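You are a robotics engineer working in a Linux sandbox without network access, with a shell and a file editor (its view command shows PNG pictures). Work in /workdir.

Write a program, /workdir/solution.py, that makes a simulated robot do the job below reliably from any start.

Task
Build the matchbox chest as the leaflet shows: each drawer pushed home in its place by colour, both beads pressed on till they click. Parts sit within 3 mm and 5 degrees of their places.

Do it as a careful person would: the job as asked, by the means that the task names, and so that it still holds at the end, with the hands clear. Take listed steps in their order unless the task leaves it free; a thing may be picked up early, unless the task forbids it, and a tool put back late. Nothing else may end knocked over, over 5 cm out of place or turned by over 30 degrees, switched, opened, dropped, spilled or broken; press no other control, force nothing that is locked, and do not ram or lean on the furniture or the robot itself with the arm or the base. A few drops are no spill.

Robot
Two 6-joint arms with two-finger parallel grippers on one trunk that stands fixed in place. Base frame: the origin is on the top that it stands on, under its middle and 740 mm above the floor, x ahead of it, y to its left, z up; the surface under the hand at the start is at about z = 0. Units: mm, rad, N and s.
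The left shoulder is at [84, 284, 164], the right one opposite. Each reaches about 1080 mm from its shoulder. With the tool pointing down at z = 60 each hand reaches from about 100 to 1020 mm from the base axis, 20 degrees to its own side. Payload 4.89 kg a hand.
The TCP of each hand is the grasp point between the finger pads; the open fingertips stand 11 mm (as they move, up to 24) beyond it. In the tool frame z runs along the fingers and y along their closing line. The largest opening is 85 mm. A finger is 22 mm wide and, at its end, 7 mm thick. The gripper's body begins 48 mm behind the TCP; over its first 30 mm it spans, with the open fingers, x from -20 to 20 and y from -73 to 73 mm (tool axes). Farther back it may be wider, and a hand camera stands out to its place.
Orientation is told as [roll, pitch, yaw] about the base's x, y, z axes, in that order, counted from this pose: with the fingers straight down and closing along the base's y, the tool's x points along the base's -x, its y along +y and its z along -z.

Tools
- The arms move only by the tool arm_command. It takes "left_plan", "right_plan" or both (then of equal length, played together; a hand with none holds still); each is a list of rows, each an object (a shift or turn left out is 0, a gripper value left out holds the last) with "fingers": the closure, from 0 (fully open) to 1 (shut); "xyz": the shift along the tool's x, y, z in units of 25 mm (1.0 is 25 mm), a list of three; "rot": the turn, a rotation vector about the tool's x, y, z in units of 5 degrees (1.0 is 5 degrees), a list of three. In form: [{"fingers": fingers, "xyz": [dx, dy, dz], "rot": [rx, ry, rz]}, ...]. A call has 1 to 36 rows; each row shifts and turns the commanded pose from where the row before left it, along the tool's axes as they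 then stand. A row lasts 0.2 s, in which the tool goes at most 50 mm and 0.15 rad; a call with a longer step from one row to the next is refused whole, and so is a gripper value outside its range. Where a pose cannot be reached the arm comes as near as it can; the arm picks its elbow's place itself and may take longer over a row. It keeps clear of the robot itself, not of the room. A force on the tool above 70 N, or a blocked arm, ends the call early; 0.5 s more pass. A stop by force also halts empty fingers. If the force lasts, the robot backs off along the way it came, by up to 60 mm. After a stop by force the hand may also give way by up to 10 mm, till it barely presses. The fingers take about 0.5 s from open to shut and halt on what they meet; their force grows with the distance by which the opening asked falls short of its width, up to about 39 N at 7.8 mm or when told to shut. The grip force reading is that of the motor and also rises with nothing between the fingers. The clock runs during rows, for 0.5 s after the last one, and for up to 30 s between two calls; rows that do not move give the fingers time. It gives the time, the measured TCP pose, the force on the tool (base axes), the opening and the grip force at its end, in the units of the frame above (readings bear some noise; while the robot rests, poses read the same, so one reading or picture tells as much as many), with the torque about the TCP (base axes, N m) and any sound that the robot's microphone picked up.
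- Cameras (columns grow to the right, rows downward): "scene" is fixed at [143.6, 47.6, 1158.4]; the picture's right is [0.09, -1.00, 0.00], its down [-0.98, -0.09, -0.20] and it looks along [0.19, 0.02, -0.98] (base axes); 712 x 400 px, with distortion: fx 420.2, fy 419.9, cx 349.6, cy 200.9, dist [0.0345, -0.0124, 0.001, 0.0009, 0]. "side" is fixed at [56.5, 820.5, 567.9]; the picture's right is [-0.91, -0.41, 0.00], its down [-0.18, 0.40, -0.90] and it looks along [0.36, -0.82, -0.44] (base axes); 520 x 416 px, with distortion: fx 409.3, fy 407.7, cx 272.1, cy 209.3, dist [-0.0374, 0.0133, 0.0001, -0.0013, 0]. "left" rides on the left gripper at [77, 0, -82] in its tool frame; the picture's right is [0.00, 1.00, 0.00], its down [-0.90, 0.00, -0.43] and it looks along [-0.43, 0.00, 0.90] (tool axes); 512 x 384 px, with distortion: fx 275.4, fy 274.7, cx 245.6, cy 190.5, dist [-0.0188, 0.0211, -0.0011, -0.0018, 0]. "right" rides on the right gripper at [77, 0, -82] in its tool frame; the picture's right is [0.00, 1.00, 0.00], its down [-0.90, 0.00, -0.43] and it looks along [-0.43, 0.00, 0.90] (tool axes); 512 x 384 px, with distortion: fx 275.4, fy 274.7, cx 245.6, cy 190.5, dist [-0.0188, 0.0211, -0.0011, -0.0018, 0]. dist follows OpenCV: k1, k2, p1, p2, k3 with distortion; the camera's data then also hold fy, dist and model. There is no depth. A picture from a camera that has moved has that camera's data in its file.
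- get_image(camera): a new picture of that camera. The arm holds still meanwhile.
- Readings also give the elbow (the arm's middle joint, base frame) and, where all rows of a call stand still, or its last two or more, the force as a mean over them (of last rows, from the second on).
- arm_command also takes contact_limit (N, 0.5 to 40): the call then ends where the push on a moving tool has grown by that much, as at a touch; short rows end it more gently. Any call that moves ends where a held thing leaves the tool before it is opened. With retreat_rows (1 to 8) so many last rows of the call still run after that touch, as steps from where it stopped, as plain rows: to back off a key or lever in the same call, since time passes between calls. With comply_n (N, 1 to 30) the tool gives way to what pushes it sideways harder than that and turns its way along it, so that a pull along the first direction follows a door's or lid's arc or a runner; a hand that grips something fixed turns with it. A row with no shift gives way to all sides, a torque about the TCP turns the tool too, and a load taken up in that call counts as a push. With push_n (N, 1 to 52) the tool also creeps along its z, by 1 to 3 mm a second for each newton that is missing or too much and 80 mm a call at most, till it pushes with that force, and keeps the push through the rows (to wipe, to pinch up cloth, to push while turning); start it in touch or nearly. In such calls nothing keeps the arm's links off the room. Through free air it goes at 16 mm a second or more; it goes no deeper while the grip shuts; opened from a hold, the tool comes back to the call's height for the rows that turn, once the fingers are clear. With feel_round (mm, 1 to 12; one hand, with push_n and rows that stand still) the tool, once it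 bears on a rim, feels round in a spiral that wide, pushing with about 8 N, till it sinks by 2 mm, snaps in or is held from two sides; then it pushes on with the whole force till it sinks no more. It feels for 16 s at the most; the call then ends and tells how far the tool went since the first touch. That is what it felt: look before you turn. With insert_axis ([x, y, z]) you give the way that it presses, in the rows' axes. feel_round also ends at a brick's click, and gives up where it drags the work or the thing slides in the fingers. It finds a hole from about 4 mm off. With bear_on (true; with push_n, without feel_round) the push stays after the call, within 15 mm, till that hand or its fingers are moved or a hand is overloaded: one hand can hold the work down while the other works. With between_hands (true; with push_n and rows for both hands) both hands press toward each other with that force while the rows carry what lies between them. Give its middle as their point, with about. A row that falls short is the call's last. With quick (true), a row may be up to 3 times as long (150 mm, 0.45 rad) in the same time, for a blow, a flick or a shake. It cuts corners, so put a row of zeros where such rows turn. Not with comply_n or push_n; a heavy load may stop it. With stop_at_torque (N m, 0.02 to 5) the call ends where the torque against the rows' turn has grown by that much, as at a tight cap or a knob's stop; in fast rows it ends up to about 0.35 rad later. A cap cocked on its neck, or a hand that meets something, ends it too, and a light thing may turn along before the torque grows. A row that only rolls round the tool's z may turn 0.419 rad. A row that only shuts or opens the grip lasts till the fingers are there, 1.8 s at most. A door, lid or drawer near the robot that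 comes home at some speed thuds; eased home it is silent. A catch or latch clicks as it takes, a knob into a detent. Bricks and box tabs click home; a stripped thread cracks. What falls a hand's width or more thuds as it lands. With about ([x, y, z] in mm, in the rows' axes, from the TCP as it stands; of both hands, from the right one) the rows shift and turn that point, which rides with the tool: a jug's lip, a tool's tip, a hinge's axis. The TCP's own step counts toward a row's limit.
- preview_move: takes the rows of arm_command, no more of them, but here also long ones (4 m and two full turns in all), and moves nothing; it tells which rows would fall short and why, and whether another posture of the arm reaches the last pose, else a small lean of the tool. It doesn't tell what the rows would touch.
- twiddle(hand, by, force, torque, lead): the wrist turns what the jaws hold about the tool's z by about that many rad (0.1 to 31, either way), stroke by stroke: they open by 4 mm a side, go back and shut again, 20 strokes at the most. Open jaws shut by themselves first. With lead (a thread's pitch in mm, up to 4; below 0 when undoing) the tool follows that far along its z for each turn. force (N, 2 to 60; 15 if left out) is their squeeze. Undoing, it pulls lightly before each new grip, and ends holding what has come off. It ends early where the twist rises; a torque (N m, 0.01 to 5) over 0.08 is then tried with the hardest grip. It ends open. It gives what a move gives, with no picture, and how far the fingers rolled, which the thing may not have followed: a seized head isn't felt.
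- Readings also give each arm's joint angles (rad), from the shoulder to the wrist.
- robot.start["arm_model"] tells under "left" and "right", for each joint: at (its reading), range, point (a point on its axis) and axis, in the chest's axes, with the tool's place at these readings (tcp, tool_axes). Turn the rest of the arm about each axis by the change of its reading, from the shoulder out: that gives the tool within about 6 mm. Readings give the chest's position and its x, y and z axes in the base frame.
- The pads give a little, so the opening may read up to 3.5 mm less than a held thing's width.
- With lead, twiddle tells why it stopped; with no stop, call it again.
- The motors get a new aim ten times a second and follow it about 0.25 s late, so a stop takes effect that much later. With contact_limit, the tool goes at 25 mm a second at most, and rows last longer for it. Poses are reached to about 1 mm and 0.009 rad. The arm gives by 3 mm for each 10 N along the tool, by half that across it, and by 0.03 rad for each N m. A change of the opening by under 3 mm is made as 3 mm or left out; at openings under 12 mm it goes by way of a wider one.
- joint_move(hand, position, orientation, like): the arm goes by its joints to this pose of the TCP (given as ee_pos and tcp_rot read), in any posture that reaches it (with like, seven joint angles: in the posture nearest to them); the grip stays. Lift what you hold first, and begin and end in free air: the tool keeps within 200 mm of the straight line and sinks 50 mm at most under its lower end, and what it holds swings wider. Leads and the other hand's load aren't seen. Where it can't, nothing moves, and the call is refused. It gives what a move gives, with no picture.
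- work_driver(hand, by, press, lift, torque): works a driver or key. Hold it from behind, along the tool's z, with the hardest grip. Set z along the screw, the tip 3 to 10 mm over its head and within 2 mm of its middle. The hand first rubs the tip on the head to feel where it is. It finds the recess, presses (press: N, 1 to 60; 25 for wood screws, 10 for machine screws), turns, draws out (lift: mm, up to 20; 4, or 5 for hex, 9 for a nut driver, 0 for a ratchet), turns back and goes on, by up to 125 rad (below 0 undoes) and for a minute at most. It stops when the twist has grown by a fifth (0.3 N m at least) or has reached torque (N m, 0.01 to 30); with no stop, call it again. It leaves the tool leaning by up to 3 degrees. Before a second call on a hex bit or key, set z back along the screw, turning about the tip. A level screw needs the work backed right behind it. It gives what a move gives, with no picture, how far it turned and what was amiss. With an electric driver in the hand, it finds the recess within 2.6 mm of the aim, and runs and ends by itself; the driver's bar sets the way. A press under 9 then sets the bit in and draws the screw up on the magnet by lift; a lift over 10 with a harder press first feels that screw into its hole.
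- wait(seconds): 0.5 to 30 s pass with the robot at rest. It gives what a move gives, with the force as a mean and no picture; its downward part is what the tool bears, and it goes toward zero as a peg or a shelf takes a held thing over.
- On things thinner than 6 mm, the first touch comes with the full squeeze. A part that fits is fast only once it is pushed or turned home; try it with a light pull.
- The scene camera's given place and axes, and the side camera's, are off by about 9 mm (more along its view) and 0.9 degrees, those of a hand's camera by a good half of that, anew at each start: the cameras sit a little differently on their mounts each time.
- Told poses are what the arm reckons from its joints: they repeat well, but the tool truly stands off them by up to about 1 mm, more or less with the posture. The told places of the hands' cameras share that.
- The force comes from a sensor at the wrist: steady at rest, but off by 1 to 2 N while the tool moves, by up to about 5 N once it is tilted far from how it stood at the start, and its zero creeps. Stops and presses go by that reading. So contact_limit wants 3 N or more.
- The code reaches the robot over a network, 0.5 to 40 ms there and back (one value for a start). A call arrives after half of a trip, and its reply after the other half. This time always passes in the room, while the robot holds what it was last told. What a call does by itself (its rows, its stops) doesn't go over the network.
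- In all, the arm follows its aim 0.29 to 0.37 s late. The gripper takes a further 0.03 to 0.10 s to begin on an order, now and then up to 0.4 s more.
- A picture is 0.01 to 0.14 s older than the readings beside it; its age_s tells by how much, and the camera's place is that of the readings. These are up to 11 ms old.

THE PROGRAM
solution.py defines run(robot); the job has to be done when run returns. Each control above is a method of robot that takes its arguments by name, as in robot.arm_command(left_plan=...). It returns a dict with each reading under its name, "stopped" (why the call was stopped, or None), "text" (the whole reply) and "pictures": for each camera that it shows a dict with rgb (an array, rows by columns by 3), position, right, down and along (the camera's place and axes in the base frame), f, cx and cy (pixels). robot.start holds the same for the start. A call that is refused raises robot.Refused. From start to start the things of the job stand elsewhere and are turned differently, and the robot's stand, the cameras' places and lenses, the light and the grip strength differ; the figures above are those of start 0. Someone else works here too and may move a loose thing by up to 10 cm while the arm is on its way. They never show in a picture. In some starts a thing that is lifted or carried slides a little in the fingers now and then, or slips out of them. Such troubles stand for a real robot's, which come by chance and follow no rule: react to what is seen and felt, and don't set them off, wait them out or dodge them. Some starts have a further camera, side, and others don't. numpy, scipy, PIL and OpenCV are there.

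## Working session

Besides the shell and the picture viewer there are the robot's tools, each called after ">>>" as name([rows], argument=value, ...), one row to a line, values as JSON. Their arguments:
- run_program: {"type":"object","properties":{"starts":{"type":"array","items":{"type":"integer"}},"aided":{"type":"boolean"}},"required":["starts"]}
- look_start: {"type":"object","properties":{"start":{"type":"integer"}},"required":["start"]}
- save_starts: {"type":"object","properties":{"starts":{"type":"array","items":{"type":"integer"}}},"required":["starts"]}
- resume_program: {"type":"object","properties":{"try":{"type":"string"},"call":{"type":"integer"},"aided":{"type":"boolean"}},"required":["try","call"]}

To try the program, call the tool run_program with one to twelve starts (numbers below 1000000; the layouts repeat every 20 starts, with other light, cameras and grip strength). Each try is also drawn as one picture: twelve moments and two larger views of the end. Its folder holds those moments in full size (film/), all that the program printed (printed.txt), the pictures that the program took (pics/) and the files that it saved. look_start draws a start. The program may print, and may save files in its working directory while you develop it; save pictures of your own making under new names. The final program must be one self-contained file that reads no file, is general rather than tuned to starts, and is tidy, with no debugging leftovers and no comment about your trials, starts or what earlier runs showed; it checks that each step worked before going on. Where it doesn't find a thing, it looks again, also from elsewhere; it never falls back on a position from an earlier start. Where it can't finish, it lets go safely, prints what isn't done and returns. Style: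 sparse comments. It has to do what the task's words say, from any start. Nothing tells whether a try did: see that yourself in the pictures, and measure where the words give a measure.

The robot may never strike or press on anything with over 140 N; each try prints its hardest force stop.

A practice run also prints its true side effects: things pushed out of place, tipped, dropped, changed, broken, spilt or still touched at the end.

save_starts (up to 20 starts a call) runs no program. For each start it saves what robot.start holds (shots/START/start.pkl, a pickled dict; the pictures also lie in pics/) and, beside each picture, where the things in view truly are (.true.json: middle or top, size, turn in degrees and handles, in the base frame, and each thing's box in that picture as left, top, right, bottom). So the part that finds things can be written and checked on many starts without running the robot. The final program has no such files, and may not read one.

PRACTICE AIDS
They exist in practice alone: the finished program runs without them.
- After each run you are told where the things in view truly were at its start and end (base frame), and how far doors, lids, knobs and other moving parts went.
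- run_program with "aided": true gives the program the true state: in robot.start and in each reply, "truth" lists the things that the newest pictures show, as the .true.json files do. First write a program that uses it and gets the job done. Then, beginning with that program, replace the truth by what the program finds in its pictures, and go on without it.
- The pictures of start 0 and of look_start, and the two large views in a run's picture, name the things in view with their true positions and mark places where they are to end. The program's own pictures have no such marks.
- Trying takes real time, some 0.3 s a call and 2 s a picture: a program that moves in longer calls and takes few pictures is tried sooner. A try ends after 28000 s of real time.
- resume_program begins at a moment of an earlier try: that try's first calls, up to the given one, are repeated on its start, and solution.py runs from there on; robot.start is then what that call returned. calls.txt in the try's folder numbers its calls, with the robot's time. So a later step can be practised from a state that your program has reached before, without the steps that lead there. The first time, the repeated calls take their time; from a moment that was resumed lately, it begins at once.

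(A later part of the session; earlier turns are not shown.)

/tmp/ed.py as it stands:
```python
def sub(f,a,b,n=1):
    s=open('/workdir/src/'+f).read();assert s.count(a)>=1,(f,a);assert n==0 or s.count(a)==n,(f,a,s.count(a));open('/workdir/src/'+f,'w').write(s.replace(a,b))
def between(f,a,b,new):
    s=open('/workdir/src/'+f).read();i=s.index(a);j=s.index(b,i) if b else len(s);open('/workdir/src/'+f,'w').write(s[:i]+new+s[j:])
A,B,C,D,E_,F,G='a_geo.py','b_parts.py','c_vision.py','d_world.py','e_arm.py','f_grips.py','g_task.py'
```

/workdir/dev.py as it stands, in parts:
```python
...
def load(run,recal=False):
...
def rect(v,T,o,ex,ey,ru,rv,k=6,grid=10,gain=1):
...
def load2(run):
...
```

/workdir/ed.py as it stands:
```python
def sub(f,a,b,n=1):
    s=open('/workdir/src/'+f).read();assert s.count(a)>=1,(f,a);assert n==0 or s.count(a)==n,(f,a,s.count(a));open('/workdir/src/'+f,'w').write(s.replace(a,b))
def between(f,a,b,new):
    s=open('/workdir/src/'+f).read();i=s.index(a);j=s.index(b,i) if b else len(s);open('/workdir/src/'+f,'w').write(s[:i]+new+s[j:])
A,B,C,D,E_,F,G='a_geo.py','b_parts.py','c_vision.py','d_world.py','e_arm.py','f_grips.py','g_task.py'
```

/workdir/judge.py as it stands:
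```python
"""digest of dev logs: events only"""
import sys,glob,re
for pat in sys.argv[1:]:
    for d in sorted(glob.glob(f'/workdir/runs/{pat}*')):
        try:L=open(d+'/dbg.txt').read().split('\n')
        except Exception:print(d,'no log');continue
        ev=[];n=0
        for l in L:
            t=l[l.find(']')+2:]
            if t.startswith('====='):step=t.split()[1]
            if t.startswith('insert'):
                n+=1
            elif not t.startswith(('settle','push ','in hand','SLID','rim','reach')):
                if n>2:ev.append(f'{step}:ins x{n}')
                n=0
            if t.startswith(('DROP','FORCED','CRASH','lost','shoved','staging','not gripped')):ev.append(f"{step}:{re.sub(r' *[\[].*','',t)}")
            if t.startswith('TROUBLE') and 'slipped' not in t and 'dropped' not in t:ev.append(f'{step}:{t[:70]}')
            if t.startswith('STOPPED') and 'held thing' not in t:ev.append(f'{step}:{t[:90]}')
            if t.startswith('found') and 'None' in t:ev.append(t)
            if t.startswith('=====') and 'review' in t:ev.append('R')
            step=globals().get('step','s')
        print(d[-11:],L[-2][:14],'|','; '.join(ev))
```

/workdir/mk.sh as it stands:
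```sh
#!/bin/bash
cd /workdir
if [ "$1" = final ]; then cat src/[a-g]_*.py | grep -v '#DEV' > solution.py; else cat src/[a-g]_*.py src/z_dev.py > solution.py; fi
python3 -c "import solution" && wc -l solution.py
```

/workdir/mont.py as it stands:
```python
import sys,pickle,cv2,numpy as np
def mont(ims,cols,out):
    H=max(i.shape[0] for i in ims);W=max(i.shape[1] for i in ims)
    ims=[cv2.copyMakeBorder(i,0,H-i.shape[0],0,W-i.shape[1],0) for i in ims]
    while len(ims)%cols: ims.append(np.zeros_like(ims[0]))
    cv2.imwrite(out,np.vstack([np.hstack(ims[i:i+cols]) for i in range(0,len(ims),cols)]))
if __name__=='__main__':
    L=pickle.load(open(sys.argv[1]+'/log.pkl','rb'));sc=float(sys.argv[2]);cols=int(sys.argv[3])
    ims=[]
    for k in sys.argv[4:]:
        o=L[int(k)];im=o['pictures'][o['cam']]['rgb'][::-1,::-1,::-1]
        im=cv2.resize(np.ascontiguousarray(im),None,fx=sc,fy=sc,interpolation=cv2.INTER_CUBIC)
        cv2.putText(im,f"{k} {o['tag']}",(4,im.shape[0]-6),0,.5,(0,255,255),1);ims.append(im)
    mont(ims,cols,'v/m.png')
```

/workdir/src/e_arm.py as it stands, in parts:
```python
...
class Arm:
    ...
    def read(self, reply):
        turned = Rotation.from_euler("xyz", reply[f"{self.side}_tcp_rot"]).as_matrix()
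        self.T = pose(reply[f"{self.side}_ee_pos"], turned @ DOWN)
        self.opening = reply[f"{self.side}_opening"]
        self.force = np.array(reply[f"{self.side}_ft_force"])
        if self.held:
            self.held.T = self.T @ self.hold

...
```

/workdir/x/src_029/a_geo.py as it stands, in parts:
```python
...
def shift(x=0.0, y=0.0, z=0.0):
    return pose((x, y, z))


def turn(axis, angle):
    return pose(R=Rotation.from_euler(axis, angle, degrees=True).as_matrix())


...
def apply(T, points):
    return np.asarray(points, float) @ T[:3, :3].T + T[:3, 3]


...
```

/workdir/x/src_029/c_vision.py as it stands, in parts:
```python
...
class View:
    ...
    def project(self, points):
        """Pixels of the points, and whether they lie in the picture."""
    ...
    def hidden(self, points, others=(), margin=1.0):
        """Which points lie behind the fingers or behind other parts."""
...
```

>>> run_program(starts=[59,54,63])

```text
start 59: the program ran to its end; ended at 1113 s after 887 calls; force stops 0; side effects: none; picture: runs/030_start59/film.png
truly, at the start (base frame, mm): chest storey middle [436.0, 136.0, 26.0], turned -81.0 degrees; matchbox drawer middle [442.0, -190.0, 22.0], turned -170.0 degrees; matchbox drawer middle [376.0, -319.0, 22.0], turned 158.0 degrees; chest storey middle [326.0, 125.0, 26.0], turned -90.0 degrees; matchbox drawer middle [373.0, -416.0, 22.0], turned 126.0 degrees; matchbox drawer middle [275.0, -193.0, 22.0], turned -96.0 degrees; chest storey middle [128.0, 196.0, 21.0], turned 140.0 degrees; matchbox drawer middle [264.0, -355.0, 22.0], turned 162.0 degrees; matchbox drawer middle [273.0, -478.0, 22.0], turned -34.0 degrees; chest top middle [430.0, 297.0, 17.0], turned 161.0 degrees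; crest middle [234.0, 275.0, 33.0], turned -90.0 degrees; corner bead middle [182.0, -66.0, 20.0], turned -135.0 degrees; corner bead middle [186.0, -130.0, 20.0], turned -134.0 degrees; chest kit leaflet middle [598.0, -87.0, 133.0], turned -91.0 degrees; chest plinth middle [339.0, -70.0, 68.0], turned -90.0 degrees; chest kit board middle [324.0, -70.0, 11.0], turned -90.0 degrees
truly, at the end (base frame, mm): chest storey middle [340.0, -71.0, 65.0], turned -90.0 degrees; matchbox drawer middle [334.0, -96.0, 64.0], turned -90.0 degrees; matchbox drawer middle [334.0, -46.0, 91.0], turned -90.0 degrees; chest storey middle [340.0, -71.0, 38.0], turned -90.0 degrees; matchbox drawer middle [334.0, -46.0, 64.0], turned -90.0 degrees; matchbox drawer middle [334.0, -46.0, 37.0], turned -90.0 degrees; chest storey middle [340.0, -71.0, 92.0], turned -90.0 degrees; matchbox drawer middle [334.0, -96.0, 37.0], turned -90.0 degrees; matchbox drawer middle [334.0, -96.0, 91.0], turned -90.0 degrees; chest top middle [340.0, -71.0, 110.0], turned -90.0 degrees; crest middle [358.0, -71.0, 126.0], turned -90.0 degrees; corner bead middle [339.0, -128.0, 122.0], turned 160.0 degrees; corner bead middle [339.0, -13.0, 122.0], turned -161.0 degrees; beech block middle [234.0, -645.0, 14.0], turned -90.0 degrees; stain bottle middle [114.0, -632.0, 39.0], turned -90.0 degrees; wax brush middle [119.0, -712.0, 45.0], turned -90.0 degrees
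The chest is built.

start 54: the program ran to its end; ended at 1223 s after 1046 calls; force stops 0; side effects: none; picture: runs/030_start54/film.png
truly, at the start (base frame, mm): chest storey middle [494.0, 36.0, 26.0], turned 89.0 degrees; matchbox drawer middle [471.0, -291.0, 22.0], turned 105.0 degrees; matchbox drawer middle [439.0, -362.0, 22.0], turned -90.0 degrees; chest storey middle [402.0, 72.0, 26.0], turned -84.0 degrees; matchbox drawer middle [439.0, -454.0, 22.0], turned -90.0 degrees; matchbox drawer middle [290.0, -223.0, 22.0], turned -90.0 degrees; chest storey middle [217.0, 8.0, 25.0], turned 179.0 degrees; matchbox drawer middle [309.0, -334.0, 22.0], turned 92.0 degrees; matchbox drawer middle [250.0, -493.0, 22.0], turned 9.0 degrees; chest top middle [382.0, 237.0, 17.0], turned -123.0 degrees; crest middle [284.0, 225.0, 33.0], turned -90.0 degrees; corner bead middle [183.0, -122.0, 8.0], turned 134.0 degrees; corner bead middle [182.0, -198.0, 8.0], turned -53.0 degrees; chest kit leaflet middle [639.0, -123.0, 133.0], turned -89.0 degrees; chest plinth middle [389.0, -120.0, 68.0], turned -90.0 degrees; chest kit board middle [374.0, -120.0, 11.0], turned -90.0 degrees
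truly, at the end (base frame, mm): chest storey middle [390.0, -120.0, 92.0], turned -90.0 degrees; matchbox drawer middle [384.0, -145.0, 64.0], turned -90.0 degrees; matchbox drawer middle [384.0, -145.0, 37.0], turned -90.0 degrees; chest storey middle [390.0, -120.0, 65.0], turned -90.0 degrees; matchbox drawer middle [384.0, -145.0, 91.0], turned -90.0 degrees; matchbox drawer middle [384.0, -95.0, 37.0], turned -90.0 degrees; chest storey middle [390.0, -120.0, 38.0], turned -90.0 degrees; matchbox drawer middle [384.0, -95.0, 91.0], turned -90.0 degrees; matchbox drawer middle [384.0, -95.0, 64.0], turned -90.0 degrees; chest top middle [390.0, -120.0, 110.0], turned -90.0 degrees; crest middle [408.0, -120.0, 126.0], turned -90.0 degrees; corner bead middle [389.0, -63.0, 122.0], turned 106.0 degrees; corner bead middle [389.0, -178.0, 122.0], turned -120.0 degrees; beech block middle [284.0, -695.0, 14.0], turned -90.0 degrees; stain bottle middle [164.0, -682.0, 39.0], turned -90.0 degrees; wax brush middle [169.0, -762.0, 45.0], turned -90.0 degrees
green drawer of storey 3: the green drawer slipped out of the fingers
The chest is built.

start 63: the program ran to its end; ended at 1065 s after 801 calls; force stops 0; side effects: none; picture: runs/030_start63/film.png
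truly, at the start (base frame, mm): chest storey middle [474.0, 75.0, 26.0], turned -90.0 degrees; matchbox drawer middle [422.0, -270.0, 22.0], turned -113.0 degrees; matchbox drawer middle [467.0, -378.0, 22.0], turned -172.0 degrees; chest storey middle [351.0, 59.0, 26.0], turned 163.0 degrees; matchbox drawer middle [376.0, -529.0, 22.0], turned 149.0 degrees; matchbox drawer middle [288.0, -234.0, 22.0], turned 14.0 degrees; chest storey middle [190.0, 107.0, 22.0], turned -152.0 degrees; matchbox drawer middle [314.0, -362.0, 22.0], turned -90.0 degrees; matchbox drawer middle [293.0, -490.0, 22.0], turned 2.0 degrees; chest top middle [421.0, 283.0, 17.0], turned 65.0 degrees; crest middle [284.0, 225.0, 33.0], turned -90.0 degrees; corner bead middle [187.0, -93.0, 8.0], turned 94.0 degrees; corner bead middle [244.0, -174.0, 20.0], turned -4.0 degrees; chest kit leaflet middle [639.0, -120.0, 133.0], turned -90.0 degrees; chest plinth middle [389.0, -120.0, 68.0], turned -90.0 degrees; chest kit board middle [374.0, -120.0, 11.0], turned -90.0 degrees
truly, at the end (base frame, mm): chest storey middle [390.0, -119.0, 92.0], turned -90.0 degrees; matchbox drawer middle [384.0, -144.0, 64.0], turned -90.0 degrees; matchbox drawer middle [384.0, -94.0, 91.0], turned -90.0 degrees; chest storey middle [390.0, -119.0, 65.0], turned -90.0 degrees; matchbox drawer middle [384.0, -94.0, 64.0], turned -90.0 degrees; matchbox drawer middle [384.0, -94.0, 37.0], turned -90.0 degrees; chest storey middle [390.0, -119.0, 38.0], turned -90.0 degrees; matchbox drawer middle [384.0, -144.0, 37.0], turned -90.0 degrees; matchbox drawer middle [384.0, -144.0, 91.0], turned -90.0 degrees; chest top middle [390.0, -119.0, 110.0], turned -90.0 degrees; crest middle [408.0, -119.0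, 126.0], turned -90.0 degrees; corner bead middle [389.0, -177.0, 122.0], turned -162.0 degrees; corner bead middle [389.0, -62.0, 122.0], turned -34.0 degrees; beech block middle [284.0, -695.0, 14.0], turned -90.0 degrees; stain bottle middle [164.0, -682.0, 39.0], turned -90.0 degrees; wax brush middle [169.0, -762.0, 45.0], turned -90.0 degrees
The chest is built.
```

```bash
cd /workdir && python3 judge.py 030; grep -h "pushed" runs/030*/dbg.txt | cut -c1-100; grep -h "verify.*drawer" runs/030*/dbg.txt | cut -c1-110 | head -70
```

```text
030_start54 [1046 1223s p1 | 5:lost bead; 11:DROP green drawer; R
030_start59 [887 1113s p15 | 9:staging red drawer right; R
030_start63 [801 1065s p14 | R
[549 687s p107] pushed [-3.65 -0.31  0.4 ] [-2.7  0.8  0.5] True
[571 713s p110] pushed [ 0.09 -0.01 -0.83] [-1.6 -0.1 -0.3] True
[629 789s p117] pushed [-0.08  0.38 -0.2 ] [-2.5  0.   0.2] True
[695 875s p124] pushed [-0.25 -0.33 -0.4 ] [-1.1  0.5 -0.8] True
[753 958s p131] pushed [-0.29 -0.06 -0.2 ] [-0.7  0.7 -0.2] True
[967 1127s p153] pushed [-0.09 -0.11 -0.1 ] [-1.5  0.3 -0.6] True
[1024 1202s p160] pushed [1.03 0.32 0.1 ] [-1.7 -0.2 -0.5] True
[504 648s p102] pushed [-0.32  0.4   0.3 ] [-1.  -0.5  0.5] True
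[576 723s p109] pushed [-0.61 -0.04 -0.6 ] [-2.3  0.3  1.2] True
[686 861s p120] pushed [-0.11 -0.2  -0.4 ] [-2.1 -0.3  1.2] True
[740 932s p127] pushed [ 0.07  0.28 -0.5 ] [-2.  -0.6  0.1] True
[796 1004s p134] pushed [ 0.05 -0.29 -0.3 ] [-0.5  0.7  0.8] True
[863 1086s p144] pushed [ 0.44 -0.57 -0.3 ] [-2.6 -0.6  1. ] True
[483 649s p99] pushed [ 0.9  0.2 -0.4] [-2.8  0.3  0.6] True
[543 726s p106] pushed [ 0.27  0.17 -0.6 ] [-4.3 -0.5  1. ] True
[603 809s p113] pushed [ 0.38 -0.38 -0.3 ] [-3.3 -0.3  0.7] True
[659 886s p120] pushed [ 0.47 -0.25  0.6 ] [-2.8  0.3 -0.2] True
[715 960s p127] pushed [-0.21  0.35 -0.2 ] [-2.4 -0.4 -0.1] True
[779 1044s p134] pushed [-0.08  0.45  0.  ] [-2.8 -0.1 -0.2] True
[560 698s p110] verify blue drawer 0 [-2.91  0.03  0.08] 0.0 0.56
[582 724s p113] verify blue drawer 0 [0.61 0.05 0.08] 0.0 0.55
[640 799s p120] verify green drawer 0 [0.81 0.   0.08] 0.0 0.55
[706 885s p127] verify red drawer 0 [ 0.2  -0.1   0.13] 0.0 0.65
[764 968s p134] verify blue drawer 0 [ 0.32 -0.11  0.11] 0.0 0.7
[978 1136s p156] verify green drawer 0 [0.02 0.03 0.11] 0.0 0.51
[1035 1211s p163] verify red drawer 0 [0.19 0.03 0.12] 0.0 0.62
[1044 1218s p166] verify blue drawer 0 [0.29 0.11 0.1 ] 0.0 0.47
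[1044 1218s p166] verify green drawer 0 [0.71 0.06 0.06] 0.0 0.51
[1044 1218s p166] verify red drawer 0 [0.01 0.13 0.18] 0.0 0.56
[1044 1218s p166] verify blue drawer 0 [ 0.54 -0.06  0.11] 0.0 0.61
[1044 1218s p166] verify green drawer 0 [ 1.19 -0.02  0.11] 0.0 0.38
[1044 1218s p166] verify red drawer 0 [0.59 0.13 0.18] 0.0 0.45
[515 657s p105] verify blue drawer 0 [ 0.45 -0.02  0.07] 0.0 0.65
[515 657s p105] verify blue drawer 7 [ 0.29 -0.04  0.09] 0.0 0.7
[587 733s p112] verify green drawer 0 [ 0.5  -0.05  0.08] 0.0 0.64
[697 870s p123] verify red drawer 0 [-0.02  0.09  0.05] 0.0 0.79
[751 941s p130] verify blue drawer 0 [-0.04 -0.08  0.06] 0.0 0.77
[807 1013s p137] verify green drawer 0 [-0.16  0.09  0.11] 0.0 0.7
[874 1095s p147] verify red drawer 0 [-0.25  0.01  0.17] 0.0 0.74
[885 1108s p150] verify blue drawer 0 [-0.13  0.05  0.1 ] 0.0 0.65
[885 1108s p150] verify green drawer 0 [0.   0.05 0.1 ] 0.0 0.63
[885 1108s p150] verify red drawer 0 [-0.12  0.14  0.15] 0.0 0.65
[885 1108s p150] verify blue drawer 0 [-0.04 -0.02  0.13] 0.0 0.71
[885 1108s p150] verify green drawer 0 [-0.78  0.13  0.1 ] 0.0 0.46
[885 1108s p150] verify red drawer 0 [ 0.46 -0.02  0.14] 0.0 0.43
[494 659s p102] verify blue drawer 0 [0.64 0.04 0.07] 0.0 0.57
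[554 737s p109] verify green drawer 0 [ 0.62 -0.06  0.07] 0.0 0.57
[614 819s p116] verify red drawer 0 [-0.1   0.12  0.12] 0.0 0.71
[670 896s p123] verify blue drawer 0 [ 0.09 -0.03  0.09] 0.0 0.78
[726 970s p130] verify green drawer 0 [-0.14  0.02  0.14] 0.0 0.65
[790 1054s p137] verify red drawer 0 [-0.19 -0.03  0.17] 0.0 0.74
[799 1061s p140] verify blue drawer 0 [-0.17  0.24  0.11] 0.0 0.59
[799 1061s p140] verify green drawer 0 [-0.09 -0.08  0.08] 0.0 0.66
[799 1061s p140] verify red drawer 0 [0.24 0.19 0.16] 0.0 0.62
[799 1061s p140] verify blue drawer 0 [0.13 0.09 0.16] 0.0 0.74
[799 1061s p140] verify green drawer 0 [-0.82  0.01  0.09] 0.0 0.49
[799 1061s p140] verify red drawer 0 [-0.05 -0.06  0.19] 0.0 0.47
```

View /workdir/runs/030_start54/film.png

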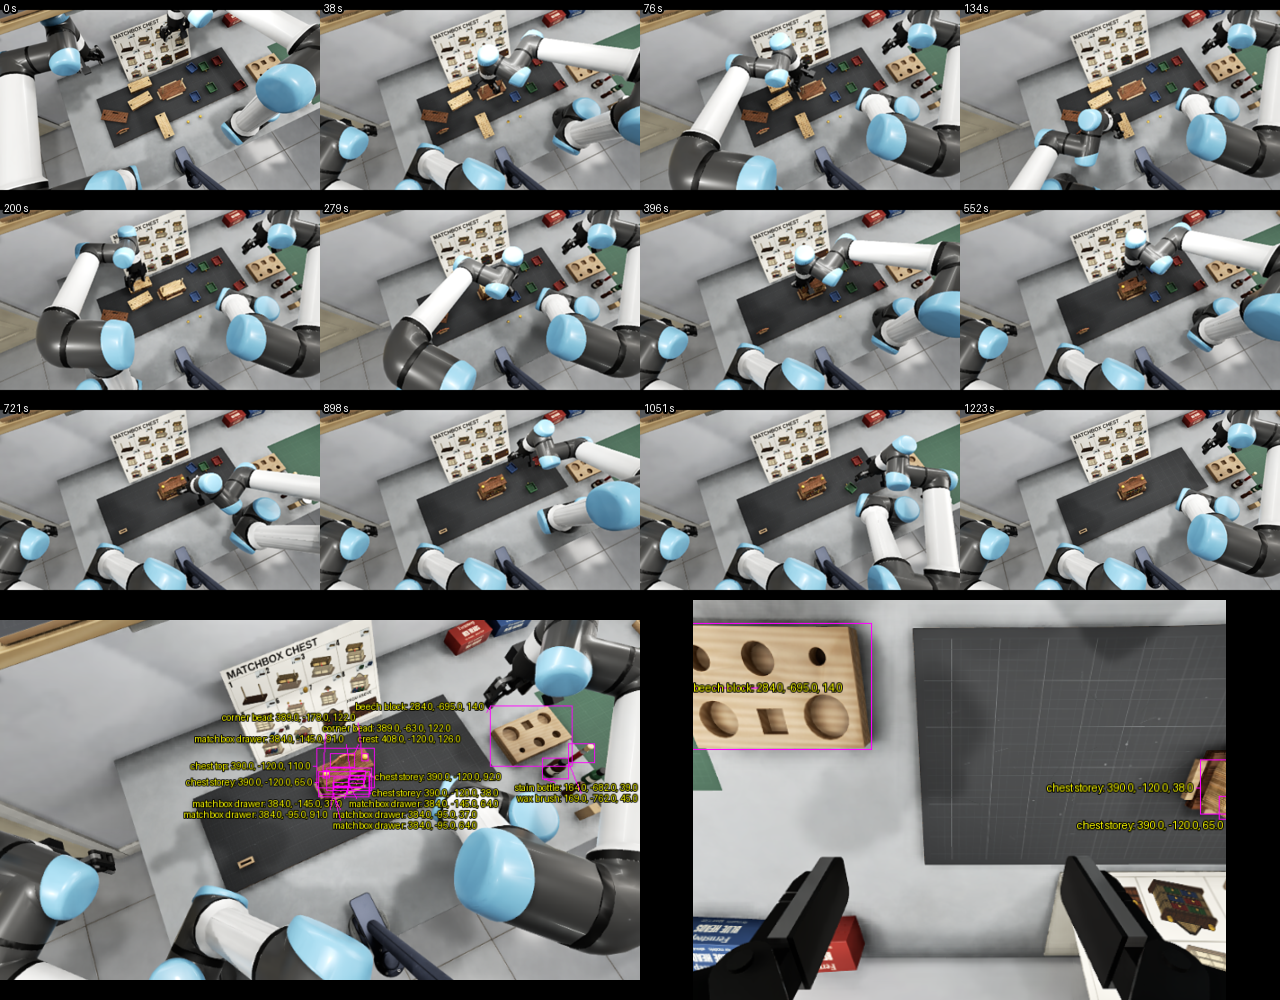

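```bash
cd /workdir && ls shots | tr '\n' ' '; ls shots/0 shots/0/pics; python3 - <<'E'
import json,glob
f=glob.glob('/workdir/shots/0/pics/*scene*.true.json')[0]
print(open(f).read()[:2500])
E
```

```text
0 1 10 11 12 13 14 15 16 17 18 19 2 3 4 5 6 7 8 9 shots/0:
pics
start.pkl

shots/0/pics:
000_left.json
000_left.png
000_left.true.json
000_right.json
000_right.png
000_right.true.json
000_scene.json
000_scene.png
000_scene.true.json
000_side.json
000_side.png
000_side.true.json
{"time_s": 0.0, "things": [{"name": "chest storey", "centre": [483.0, 49.0, 26.0], "size": [132.0, 58.0, 27.0], "yaw": 107.0, "tilt": 0, "foot_top_z": [12.0, 39.0], "box": [338, 147, 389, 177]}, {"name": "matchbox drawer", "centre": [464.0, -279.0, 22.0], "size": [46.0, 64.0, 20.0], "yaw": -56.0, "tilt": 0, "foot_top_z": [12.0, 32.0], "box": [467, 165, 493, 190]}, {"name": "matchbox drawer", "centre": [439.0, -362.0, 22.0], "size": [46.0, 64.0, 20.0], "yaw": -90.0, "tilt": 0, "foot_top_z": [12.0, 32.0], "box": [500, 178, 521, 202]}, {"name": "chest storey", "centre": [376.0, 75.0, 26.0], "size": [132.0, 58.0, 27.0], "yaw": -90.0, "tilt": 0, "foot_top_z": [12.0, 39.0], "box": [325, 185, 376, 211]}, {"name": "matchbox drawer", "centre": [390.0, -463.0, 22.0], "size": [46.0, 64.0, 20.0], "yaw": -170.0, "tilt": 0, "foot_top_z": [12.0, 32.0], "box": [536, 201, 562, 221]}, {"name": "matchbox drawer", "centre": [326.0, -284.0, 22.0], "size": [46.0, 64.0, 20.0], "yaw": -147.0, "tilt": 0, "foot_top_z": [12.0, 32.0], "box": [468, 215, 496, 240]}, {"name": "chest storey", "centre": [240.0, 102.0, 26.0], "size": [132.0, 58.0, 27.0], "yaw": -75.0, "tilt": 0, "foot_top_z": [12.0, 39.0], "box": [310, 231, 362, 262]}, {"name": "matchbox drawer", "centre": [314.0, -362.0, 22.0], "size": [46.0, 64.0, 20.0], "yaw":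 -90.0, "tilt": 0, "foot_top_z": [12.0, 32.0], "box": [500, 222, 520, 247]}, {"name": "matchbox drawer", "centre": [286.0, -448.0, 22.0], "size": [46.0, 64.0, 20.0], "yaw": 144.0, "tilt": 0, "foot_top_z": [12.0, 32.0], "box": [529, 237, 558, 263]}, {"name": "chest top", "centre": [462.0, 228.0, 17.0], "size": [144.0, 59.0, 9.0], "yaw": -23.0, "tilt": 0, "foot_top_z": [12.0, 21.0], "box": [278, 138, 321, 191]}, {"name": "crest", "centre": [284.0, 225.0, 33.0], "size": [72.0, 5.0, 40.0], "yaw": -90.0, "tilt": 0, "foot_top_z": [13.0, 53.0], "box": [280, 224, 307, 228]}, {"name": "corner bead", "centre": [254.0, -15.0, 20.0], "size": [16.0, 16.0, 16.0], "yaw": -165.0, "tilt": 0, "foot_top_z": [12.0, 28.0], "box": [376, 242, 383, 249]}, {"name": "corner bead", "centre": [195.0, -88.0, 8.0], "size": [16.0, 16.0, 16.0], "yaw": -40.0, "tilt": 0, "foot_top_z": [0.0, 16.0], "box": [402, 267, 407, 273]}, {"name": "chest kit leaflet", "centre": [642.0, -137.0, 133.0], "size": [420.0, 193.0, 265.0], "yaw": -91.0, "tilt": 0, "foot_top_z": [0.0, 265.0], "box": [357, 48, 527, 156]}, {"name": "chest plinth", "centre": [389.0, -120.0, 68.0], "size": [148.0, 74.0, 112.0], "yaw": -90.
```

```bash
cd /workdir && ls; ls x | head -80; sed -n 1,60p dev.py
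```

```text
ba.py
base.py
cal0_left.npy
cal0_right.npy
crop.py
dev.py
e1.py
e2.py
e3.py
e4.py
ed.py
explore1.py
explore2.py
explore3.py
explore4.py
explore5.py
explore6.py
geo.py
judge.py
lay.py
mk.sh
mont.py
pics
rs.py
runs
shots
show.sh
solution.py
src
start0
stats.py
t1.py
t10.py
t11.py
t12.py
t13.py
t14.py
t15.py
t16.py
t17.py
t18.py
t19.py
t2.py
t20.py
t21.py
t22.py
t23.py
t24.py
t25.py
t26.py
t27.py
t28.py
t29.py
t3.py
t30.py
t31.py
t32.py
t33.py
t34.py
t35.py
t36.py
t37.py
t38.py
t39.py
t4.py
t40.py
t41.py
t42.py
t43.py
t44.py
t45.py
t46.py
t5.py
t6.py
t7.py
t8.py
t9.py
tidy.py
tr.py
v
x
x.sh
a.py
beads.pkl
board.py
both.py
clouds.pkl
drop.py
gutter.py
knobs.pkl
src_024
src_029
upto6.py
import pickle,glob,os,sys,time
exec(''.join(open(f'/workdir/src/{n}.py').read() for n in ('a_geo','b_parts','c_vision','d_world','e_arm','f_grips','g_task')))
def dbg(*a):pass
from mont import mont
SH={'storey':(STOREY,'wood'),'top':(TOP,'brown'),'crest':(CREST,'warm'),'bead':(BEAD,'yellow'),'drawer':(DRAWER,None),'plinth':(PLINTH,'brown')}
def load(run,recal=False):
    L=pickle.load(open(run+'/log.pkl','rb'));cams={n:Camera() for n in('left','right')};V=[]
    for o in L:
        v=View(o['pictures'][o['cam']],cams[o['cam']],o['T'],o['opening']);v.tag=o['tag'];v.side=o['cam'];v.thing=o.get('thing');V.append(v)
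    f=run+'/cal2.pkl'
    if recal or not os.path.exists(f):
        out={}
        for n,c in cams.items():
            pts=calibrate(c,[v for v in V if v.side==n and v.tag=='cal']);out[n]=(c.correction,c.cast,pts)
        pickle.dump(out,open(f,'wb'))
    out=pickle.load(open(f,'rb'))
    for n,c in cams.items():c.correction,c.cast,c.cloud=out[n]
    return V,cams
def truth_part(t,V):
    k=t['name'].split()[-1];sh,col=SH[k];c=(sh.corners.min(0)+sh.corners.max(0))/2
    T=shift(*t['centre'])@turn('z',t['yaw']+90)@shift(*-c)
    p=Part(k,sh,col);p.T=T;p.tilt=t['tilt']
    if col is None:
        sc={c:sum(float(sample(v.signal(c),v.project(p.middle[None,None])[0])[0,0]) for v in V) for c in('red','green','blue')};p.colour=max(sc,key=sc.get)
    return p
def draw(p,T,v,others=(),k=3,pad=14,size=None,reach=1):
    ch,ow=visible_edges(p,T,v,others);px=v.project(apply(T,p.shape.corners))[0]
    lo=np.maximum(px.min(0)-pad,0).astype(int);hi=np.minimum(px.max(0)+pad,[511,383]).astype(int)
    if size:k=size/max(hi-lo)
    im=cv2.resize(np.ascontiguousarray(v.rgb[lo[1]:hi[1],lo[0]:hi[0],::-1]),None,fx=k,fy=k,interpolation=cv2.INTER_CUBIC)
    if len(ch):
        off,con,g=measure_edges(p,T,v,ch,ow,reach);q=v.project(apply(T,p.shape.point[ch]))[0]
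        for a,o,c in zip(q,off,con):
            cv2.circle(im,tuple((((a-lo+.5)*k-.5)*4).round().astype(int)),5,(255,0,255) if c<.15 else (0,255,0) if abs(o)<.7 else (0,0,255),-1,cv2.LINE_AA,2)
    return np.ascontiguousarray(im[::-1,::-1])
RUNS=sorted(glob.glob('/workdir/runs/00[89]*'))
def rect(v,T,o,ex,ey,ru,rv,k=6,grid=10,gain=1):
    u,w=np.meshgrid(np.arange(ru[0],ru[1],1/k),np.arange(rv[0],rv[1],1/k))
    P=apply(T,np.array(o,float)+u[...,None]*np.array(ex,float)+w[...,None]*np.array(ey,float))
    im=cv2.remap(v.rgb[...,::-1].copy(),v.project(P)[0].astype(np.float32),None,cv2.INTER_CUBIC)
    im=np.clip(im*float(gain),0,255).astype(np.uint8)
    for a in range(int(np.ceil(ru[0]/grid))*grid,int(ru[1]),grid):
        x=int(round((a-ru[0])*k));cv2.putText(im,str(a),(x-8,10),0,.35,(255,255,0),1)
        for b in range(int(np.ceil(rv[0]/grid))*grid,int(rv[1]),grid):
            cv2.drawMarker(im,(x,int(round((b-rv[0])*k))),(255,255,0),cv2.MARKER_CROSS,4,1)
    for b in range(int(np.ceil(rv[0]/grid))*grid,int(rv[1]),grid):cv2.putText(im,str(b),(0,int((b-rv[0])*k)+3),0,.35,(255,255,0),1)
    return im
def load2(run):
    run=sorted(glob.glob(f'/workdir/runs/{run}*'))[0] if not run.startswith('/') else run
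    D=pickle.load(open(run+'/log.pkl','rb'));cams={}
    for n,(c,k) in D['cams'].items():cams[n]=Camera();cams[n].correction,cams[n].cast=c,k
    V=[]
    for o in D['log']:
        p=dict(o['pic']);p['rgb']=cv2.imdecode(p['rgb'],1)
        v=View(p,cams[o['cam']],o['T'],o['opening']);v.o=o;v.side=o['cam'];V.append(v)
    return V,cams
def world_at(v):
    W=World()
    for q,(T,pl) in zip([W.plinth]+W.loose,v.o['parts']):q.T,q.placed=T,pl
    if W.plinth.T is not None:W.lay_out(np.zeros((0,3)))
```

```bash
cd /workdir && cat > t47.py <<'E'
from dev import *
import json
ims=[]
for s in range(44,64):
    run=glob.glob(f'/workdir/runs/02[49]_start{s}')[0]
    V,c=load2(run)
    t=[t for t in json.load(open(f'shots/{s%20}/pics/000_scene.true.json'))['things'] if 'leaflet' in t['name']][0]
    T=shift(*t['centre'])@turn('z',t['yaw']+90)
    up=np.array([0.45,0,0.893]);o=np.array([-96.5,0,-133])
    best=None
    for v in V:
        P=apply(T,[o+up*u+Y*y for u in(15,90) for y in(-200,-100)])
        px,ins=v.project(P)
        if ins.all() and not v.hidden(P).any():
            area=cv2.contourArea(px[[0,1,3,2]].astype(np.float32))
            if best is None or area>best[0]:best=(area,v)
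    if best is None:print(s,'none');continue
    im=rect(best[1],T,o,-Y,-up,(85,215),(-105,0),k=2.4,grid=1000)
    cv2.putText(im,str(s%20),(3,30),0,.7,(0,0,255),2)
    ims.append(im)
while len(ims)%5:ims.append(ims[0]*0)
cv2.imwrite('v/leaf20.png',np.vstack([np.hstack(ims[i:i+5]) for i in range(0,len(ims),5)]))
E
OMP_NUM_THREADS=1 python3 t47.py
```

```text
(no output)
```

View /workdir/v/leaf20.png

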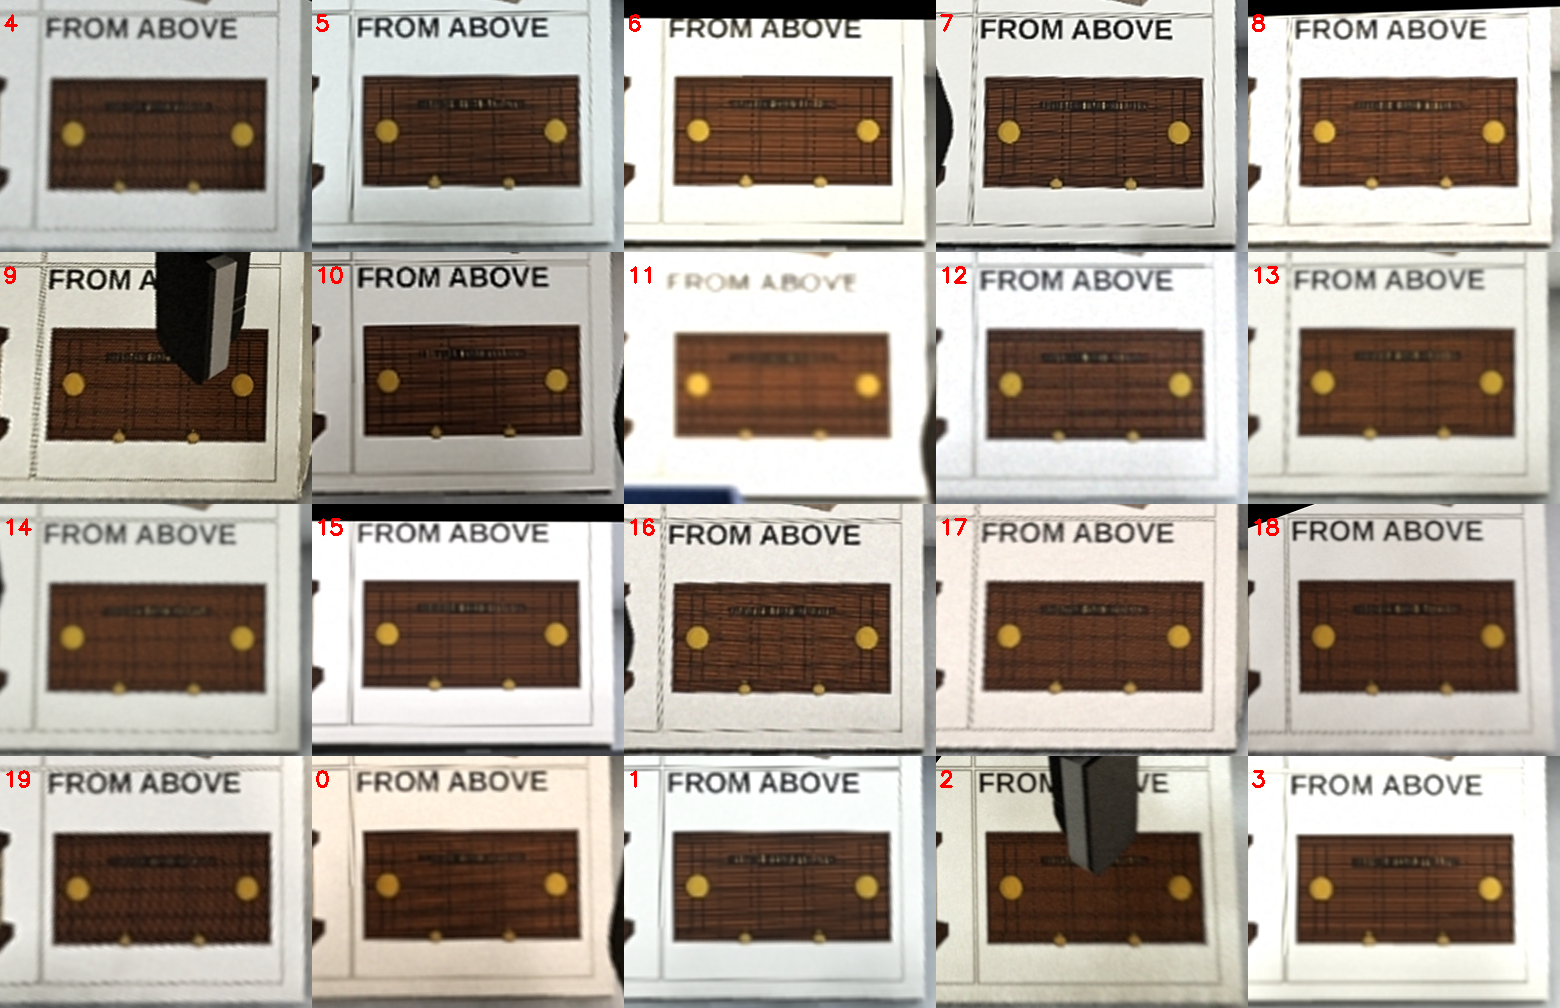

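```bash
cd /workdir && sed -i 's/for y in(-200,-100)/for y in(-100,0)/; s/(85,215),(-105,0)/(-15,115),(-105,0)/' t47.py && OMP_NUM_THREADS=1 python3 t47.py
```

```text
(no output)
```

View /workdir/v/leaf20.png

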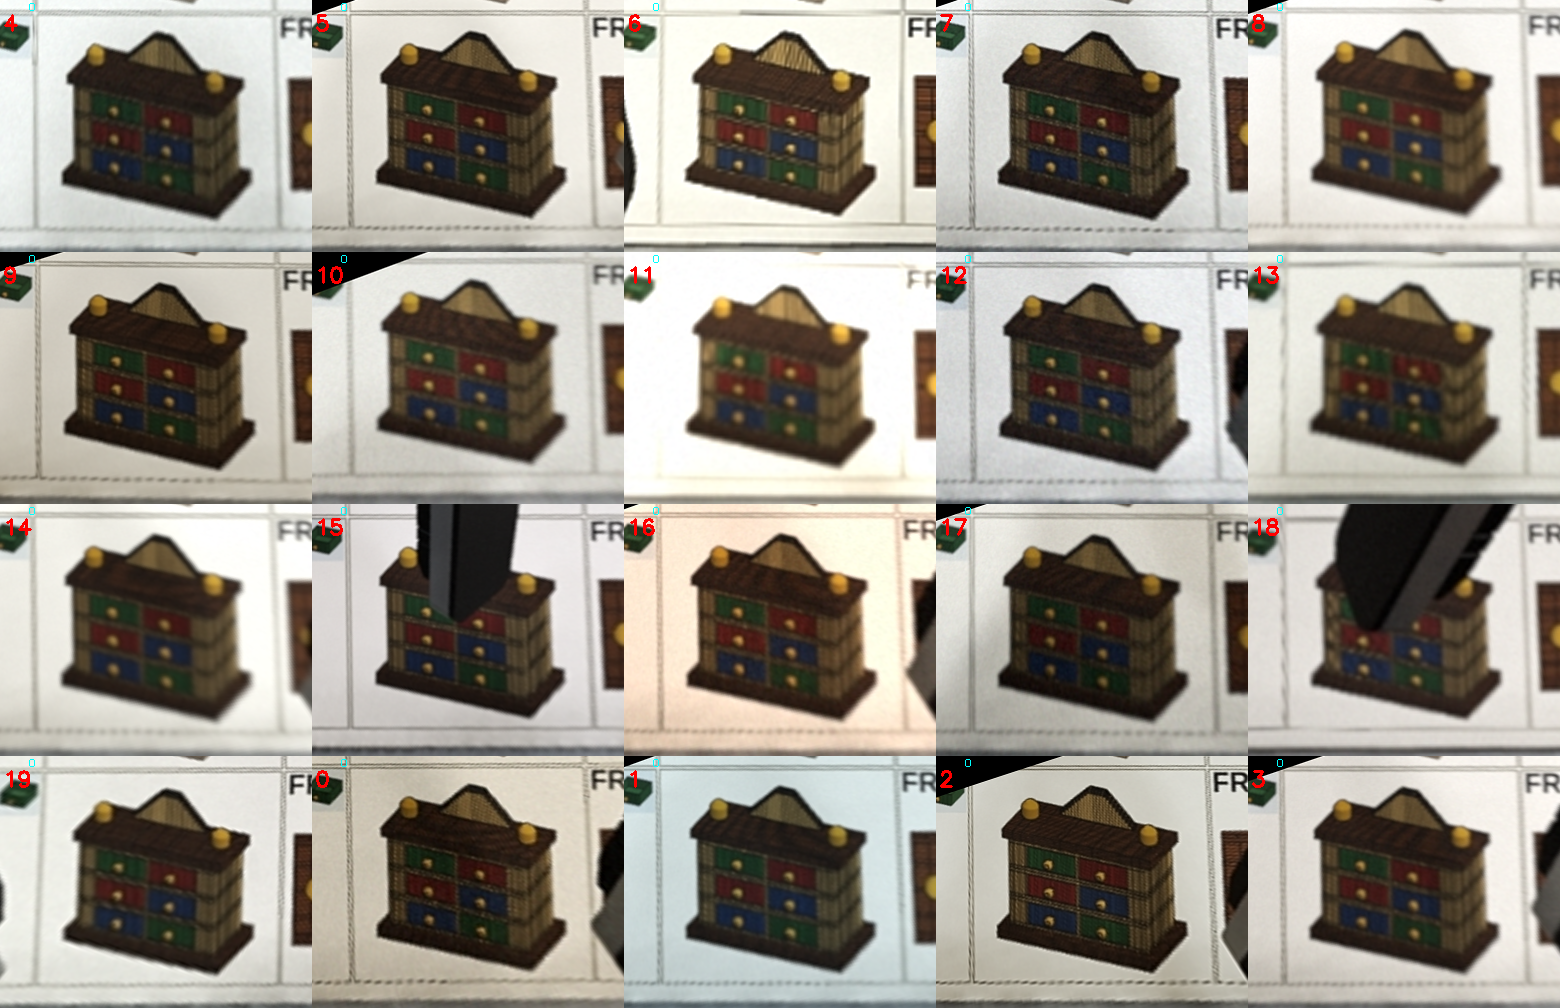

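```bash
cd /workdir && ./mk.sh final && awk 'length>120' solution.py; grep -n "dbg\|DEV\|open(\|pickle\|truth" solution.py; cat tidy.py | head -30; python3 tidy.py; python3 -m pyflakes solution.py 2>&1 | head; grep -n "#" solution.py | cut -c1-170; cp solution.py x/final_031.py
```

```text
1736 solution.py
from ed import *
sub(A,'''    camera = Solid([(x, y, z) for y in (-17, 17) for x, z in ((62, -90), (89, -79), (102, -103), (76, -117), (38, -126))])
''','''    outline = ((62, -90), (89, -79), (102, -103), (76, -117), (38, -126))
    camera = Solid([(x, y, z) for y in (-17, 17) for x, z in outline])
''')
sub(A,'''    return np.vstack([s.skin(5) for s in finger_solids(opening)] + [s.skin(step) for s, step in zip(bulk, (6, 8, 12, 20))])
''','''    fingers = [solid.skin(5) for solid in finger_solids(opening)]
    return np.vstack(fingers + [solid.skin(step) for solid, step in zip(bulk, (6, 8, 12, 20))])
''')
sub(B,'''KNOB = Solid([(x, r * c, 10 + r * s) for c, s, _ in RING for x, r in ((-31, 2), (-33, 4.4), (-35.5, 4.4), (-37.3, 1.5))])
''','''KNOB = Solid([(x, r * c, 10 + r * s) for c, s, _ in RING
              for x, r in ((-31, 2), (-33, 4.4), (-35.5, 4.4), (-37.3, 1.5))])
''')
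sub(C,'''HUES = {"red": (-15, 11), "brown": (12, 27), "wood": (26, 64), "warm": (-10, 45), "green": (80, 165), "blue": (195, 250)}
''','''HUES = {"red": (-15, 11), "green": (80, 165), "blue": (195, 250),
        "brown": (12, 27), "wood": (26, 64), "warm": (-10, 45)}
''')
sub(C,'''    return cv2.remap(image, np.ascontiguousarray(pixels, np.float32), None, cv2.INTER_LINEAR, borderMode=cv2.BORDER_REPLICATE)
''','''    pixels = np.ascontiguousarray(pixels, np.float32)
    return cv2.remap(image, pixels, None, cv2.INTER_LINEAR, borderMode=cv2.BORDER_REPLICATE)
''')
sub(C,'''    chosen = np.flatnonzero(np.where(shape.hole, a > 0.3, outline | crease) & (abs((sight * shape.tangent).sum(1)) < 0.95))
''','''    side_on = abs((sight * shape.tangent).sum(1)) < 0.95
    chosen = np.flatnonzero(np.where(shape.hole, a > 0.3, outline | crease) & side_on)
''')
sub(C,'''    return cues[facing & in_sight(part, T, view, others, cues[:, :3], piece) & in_sight(part, T, view, others, cues[:, 3:6], piece)]
''','''    dark, light = (in_sight(part, T, view, others, points, piece) for points in (cues[:, :3], cues[:, 3:6]))
    return cues[facing & dark & light]
''')
sub(C,'''    T, share = fit(part, shift(*apply(T, BEAD.middle) - BEAD.middle), views, others, (7, 3, 1.5), (5, 5, 5, 0.01, 0.01, 0.01))
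python3.13: No module named pyflakes
19:# ---------------------------------------------------------------- poses and solids
168:# ---------------------------------------------------------------- the kit
173:LEAFLET_ROWS = (("blue", "green"), ("red", "blue"), ("green", "red"))  # bottom up, left then right
259:KNOB = Shape([knob((-31.5, 2), (-33.3, 4), (-35, 4), (-36.8, 1.5))], step=1.5)  # as it shows in a shaded bay
266:        self.tumbled = False  # it may lie any way up
267:        self.misses = []  # poses of the hand at which it got no hold
274:# ---------------------------------------------------------------- seeing
278:LEEWAY = np.array([1, 1, 1, 0.25, 0.25, 0.25])  # of a told camera pose
585:# ---------------------------------------------------------------- what stands where
590:BOARD = Shape([(box((-165, 135), 420, (-BOARD_TOP, 0)), None)], step=50)  # these about the plinth
597:TOUCHY = 1.3  # a hand may come this much nearer to the board or the table than to other things
744:# ---------------------------------------------------------------- moving
746:FLOORS = (60, 90, 120, 140, 165)  # heights at which a hand may travel
761:        self.aim = self.T  # the commanded pose, from which the rows count
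992:# ---------------------------------------------------------------- grips and seats
994:Grip = namedtuple("Grip", "cost tool width")  # tool: the hand's pose in the part's axes
995:Take = namedtuple("Take", "start grip opening")  # start: the part's pose
996:Plan = namedtuple("Plan", "arm take spin spot")  # it ends in the seat, turned by spin, or at a spot in the open
998:# way: the direction in; rim, releases: distances from home at which the part meets its seat and may be let go;
999:# slack: how much sooner it may stop; beside: a shift that sets it on the rim; steps: of the search for the hole;
1000:# view: yaw and lean of the hand that looks at the seat; share: of the part's edges that show there, at the least
1070:# ---------------------------------------------------------------- the job
1074:HOME, NEARLY_HOME = 1.6, 2.8  # how far short a part may be seen to sit; the second if more pushing doesn't help
1075:PLAIN = {STOREY: 0.6, TOP: 0.6, DRAWER: 0.35, BEAD: 0.35, CREST: 0.2}  # least share of the edges that show close by
1077:SURVEY = (  # x, y, z, yaw, lean, roll of the right hand
1121:    # ---- looking
1163:                if T[0, 3] < 120:  # beside the trunk there is no room to turn
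1291:    # ---- planning
1386:            part.T = shift(*part.middle - BEAD.middle)  # it is round enough to be moved by any grip
1389:    # ---- handling
1438:            ways = [np.sign(part.middle - world.leaflet.middle) * Y]  # along the gap between board and leafletTraceback (most recent call last):
  File "/workdir/tidy.py", line 2, in <module>
    sub(A,'''    camera = Solid([(x, y, z) for y in (-17, 17) for x, z in ((62, -90), (89, -79), (102, -103), (76, -117), (38, -126))])
    ~~~^^^^^^^^^^^^^^^^^^^^^^^^^^^^^^^^^^^^^^^^^^^^^^^^^^^^^^^^^^^^^^^^^^^^^^^^^^^^^^^^^^^^^^^^^^^^^^^^^^^^^^^^^^^^^^^^^^^^^^^^^^^^^^^^
    ''','''    outline = ((62, -90), (89, -79), (102, -103), (76, -117), (38, -126))
    ^^^^^^^^^^^^^^^^^^^^^^^^^^^^^^^^^^^^^^^^^^^^^^^^^^^^^^^^^^^^^^^^^^^^^^^^^^^^^^^^
        camera = Solid([(x, y, z) for y in (-17, 17) for x, z in outline])
        ^^^^^^^^^^^^^^^^^^^^^^^^^^^^^^^^^^^^^^^^^^^^^^^^^^^^^^^^^^^^^^^^^^
    ''')
    ^^^^
  File "/workdir/ed.py", line 2, in sub
    s=open('/workdir/src/'+f).read();assert s.count(a)>=1,(f,a);assert n==0 or s.count(a)==n,(f,a,s.count(a));open('/workdir/src/'+f,'w').write(s.replace(a,b))
                                            ^^^^^^^^^^^^^
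AssertionError: ('a_geo.py', '    camera = Solid([(x, y, z) for y in (-17, 17) for x, z in ((62, -90), (89, -79), (102, -103), (76, -117), (38, -126))])\n')
```

```bash
cd /workdir && diff -r x/src_029 src | grep -c '^[<>]'; diff -rq x/src_029 src; ./mk.sh final; cmp solution.py x/final_031.py && echo same; python3 - <<'E'
import ast,collections,builtins
src=open('/workdir/solution.py').read();t=ast.parse(src)
loads=collections.Counter();attrs=collections.Counter()
for n in ast.walk(t):
    if isinstance(n,ast.Name) and isinstance(n.ctx,ast.Load):loads[n.id]+=1
    if isinstance(n,ast.Attribute) and isinstance(n.ctx,ast.Load):attrs[n.attr]+=1
defined=set(dir(builtins))
for n in ast.walk(t):
    if isinstance(n,(ast.FunctionDef,ast.ClassDef)):
        defined.add(n.name)
        if not loads[n.name] and not attrs[n.name] and not n.name.startswith('__'):print('unused def',n.name)
    if isinstance(n,(ast.Import,ast.ImportFrom)):
        for a in n.names:
            defined.add(a.asname or a.name)
            if not loads[a.asname or a.name]:print('unused import',a.name)
    if isinstance(n,ast.Name) and isinstance(n.ctx,ast.Store):
        defined.add(n.id)
        if not loads[n.id]:print('unused name',n.id,n.lineno)
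    if isinstance(n,ast.arg):defined.add(n.arg)
    if isinstance(n,ast.ExceptHandler) and n.name:defined.add(n.name)
    if isinstance(n,ast.Attribute) and isinstance(n.ctx,ast.Store) and not attrs[n.attr]:print('unused attr',n.attr)
for f in ast.walk(t):
    if isinstance(f,ast.FunctionDef):
        L={n.id for n in ast.walk(f) if isinstance(n,ast.Name) and isinstance(n.ctx,ast.Load)}
        for n in ast.walk(f):
            if isinstance(n,ast.Name) and isinstance(n.ctx,ast.Store) and n.id not in L and n.id!='_':print('unused local',f.name,n.id)
        for a in f.args.args:
            if a.arg not in L and a.arg!='self':print('unused arg',f.name,a.arg)
print('undefined',[k for k in loads if k not in defined])
E
```

```text
32
Files x/src_029/b_parts.py and src/b_parts.py differ
Files x/src_029/e_arm.py and src/e_arm.py differ
Files x/src_029/f_grips.py and src/f_grips.py differ
Files x/src_029/g_task.py and src/g_task.py differ
1736 solution.py
same
unused def run
unused name _ 954
unused name _ 1681
unused name _ 1709
unused name _ 122
unused name _ 305
unused name _ 675
unused name _ 820
unused name _ 1304
unused name _ 361
unused name _ 616
unused name _ 619
unused name _ 201
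unused name _ 202
unused name _ 206
unused name _ 252
unused name _ 980
undefined []
```

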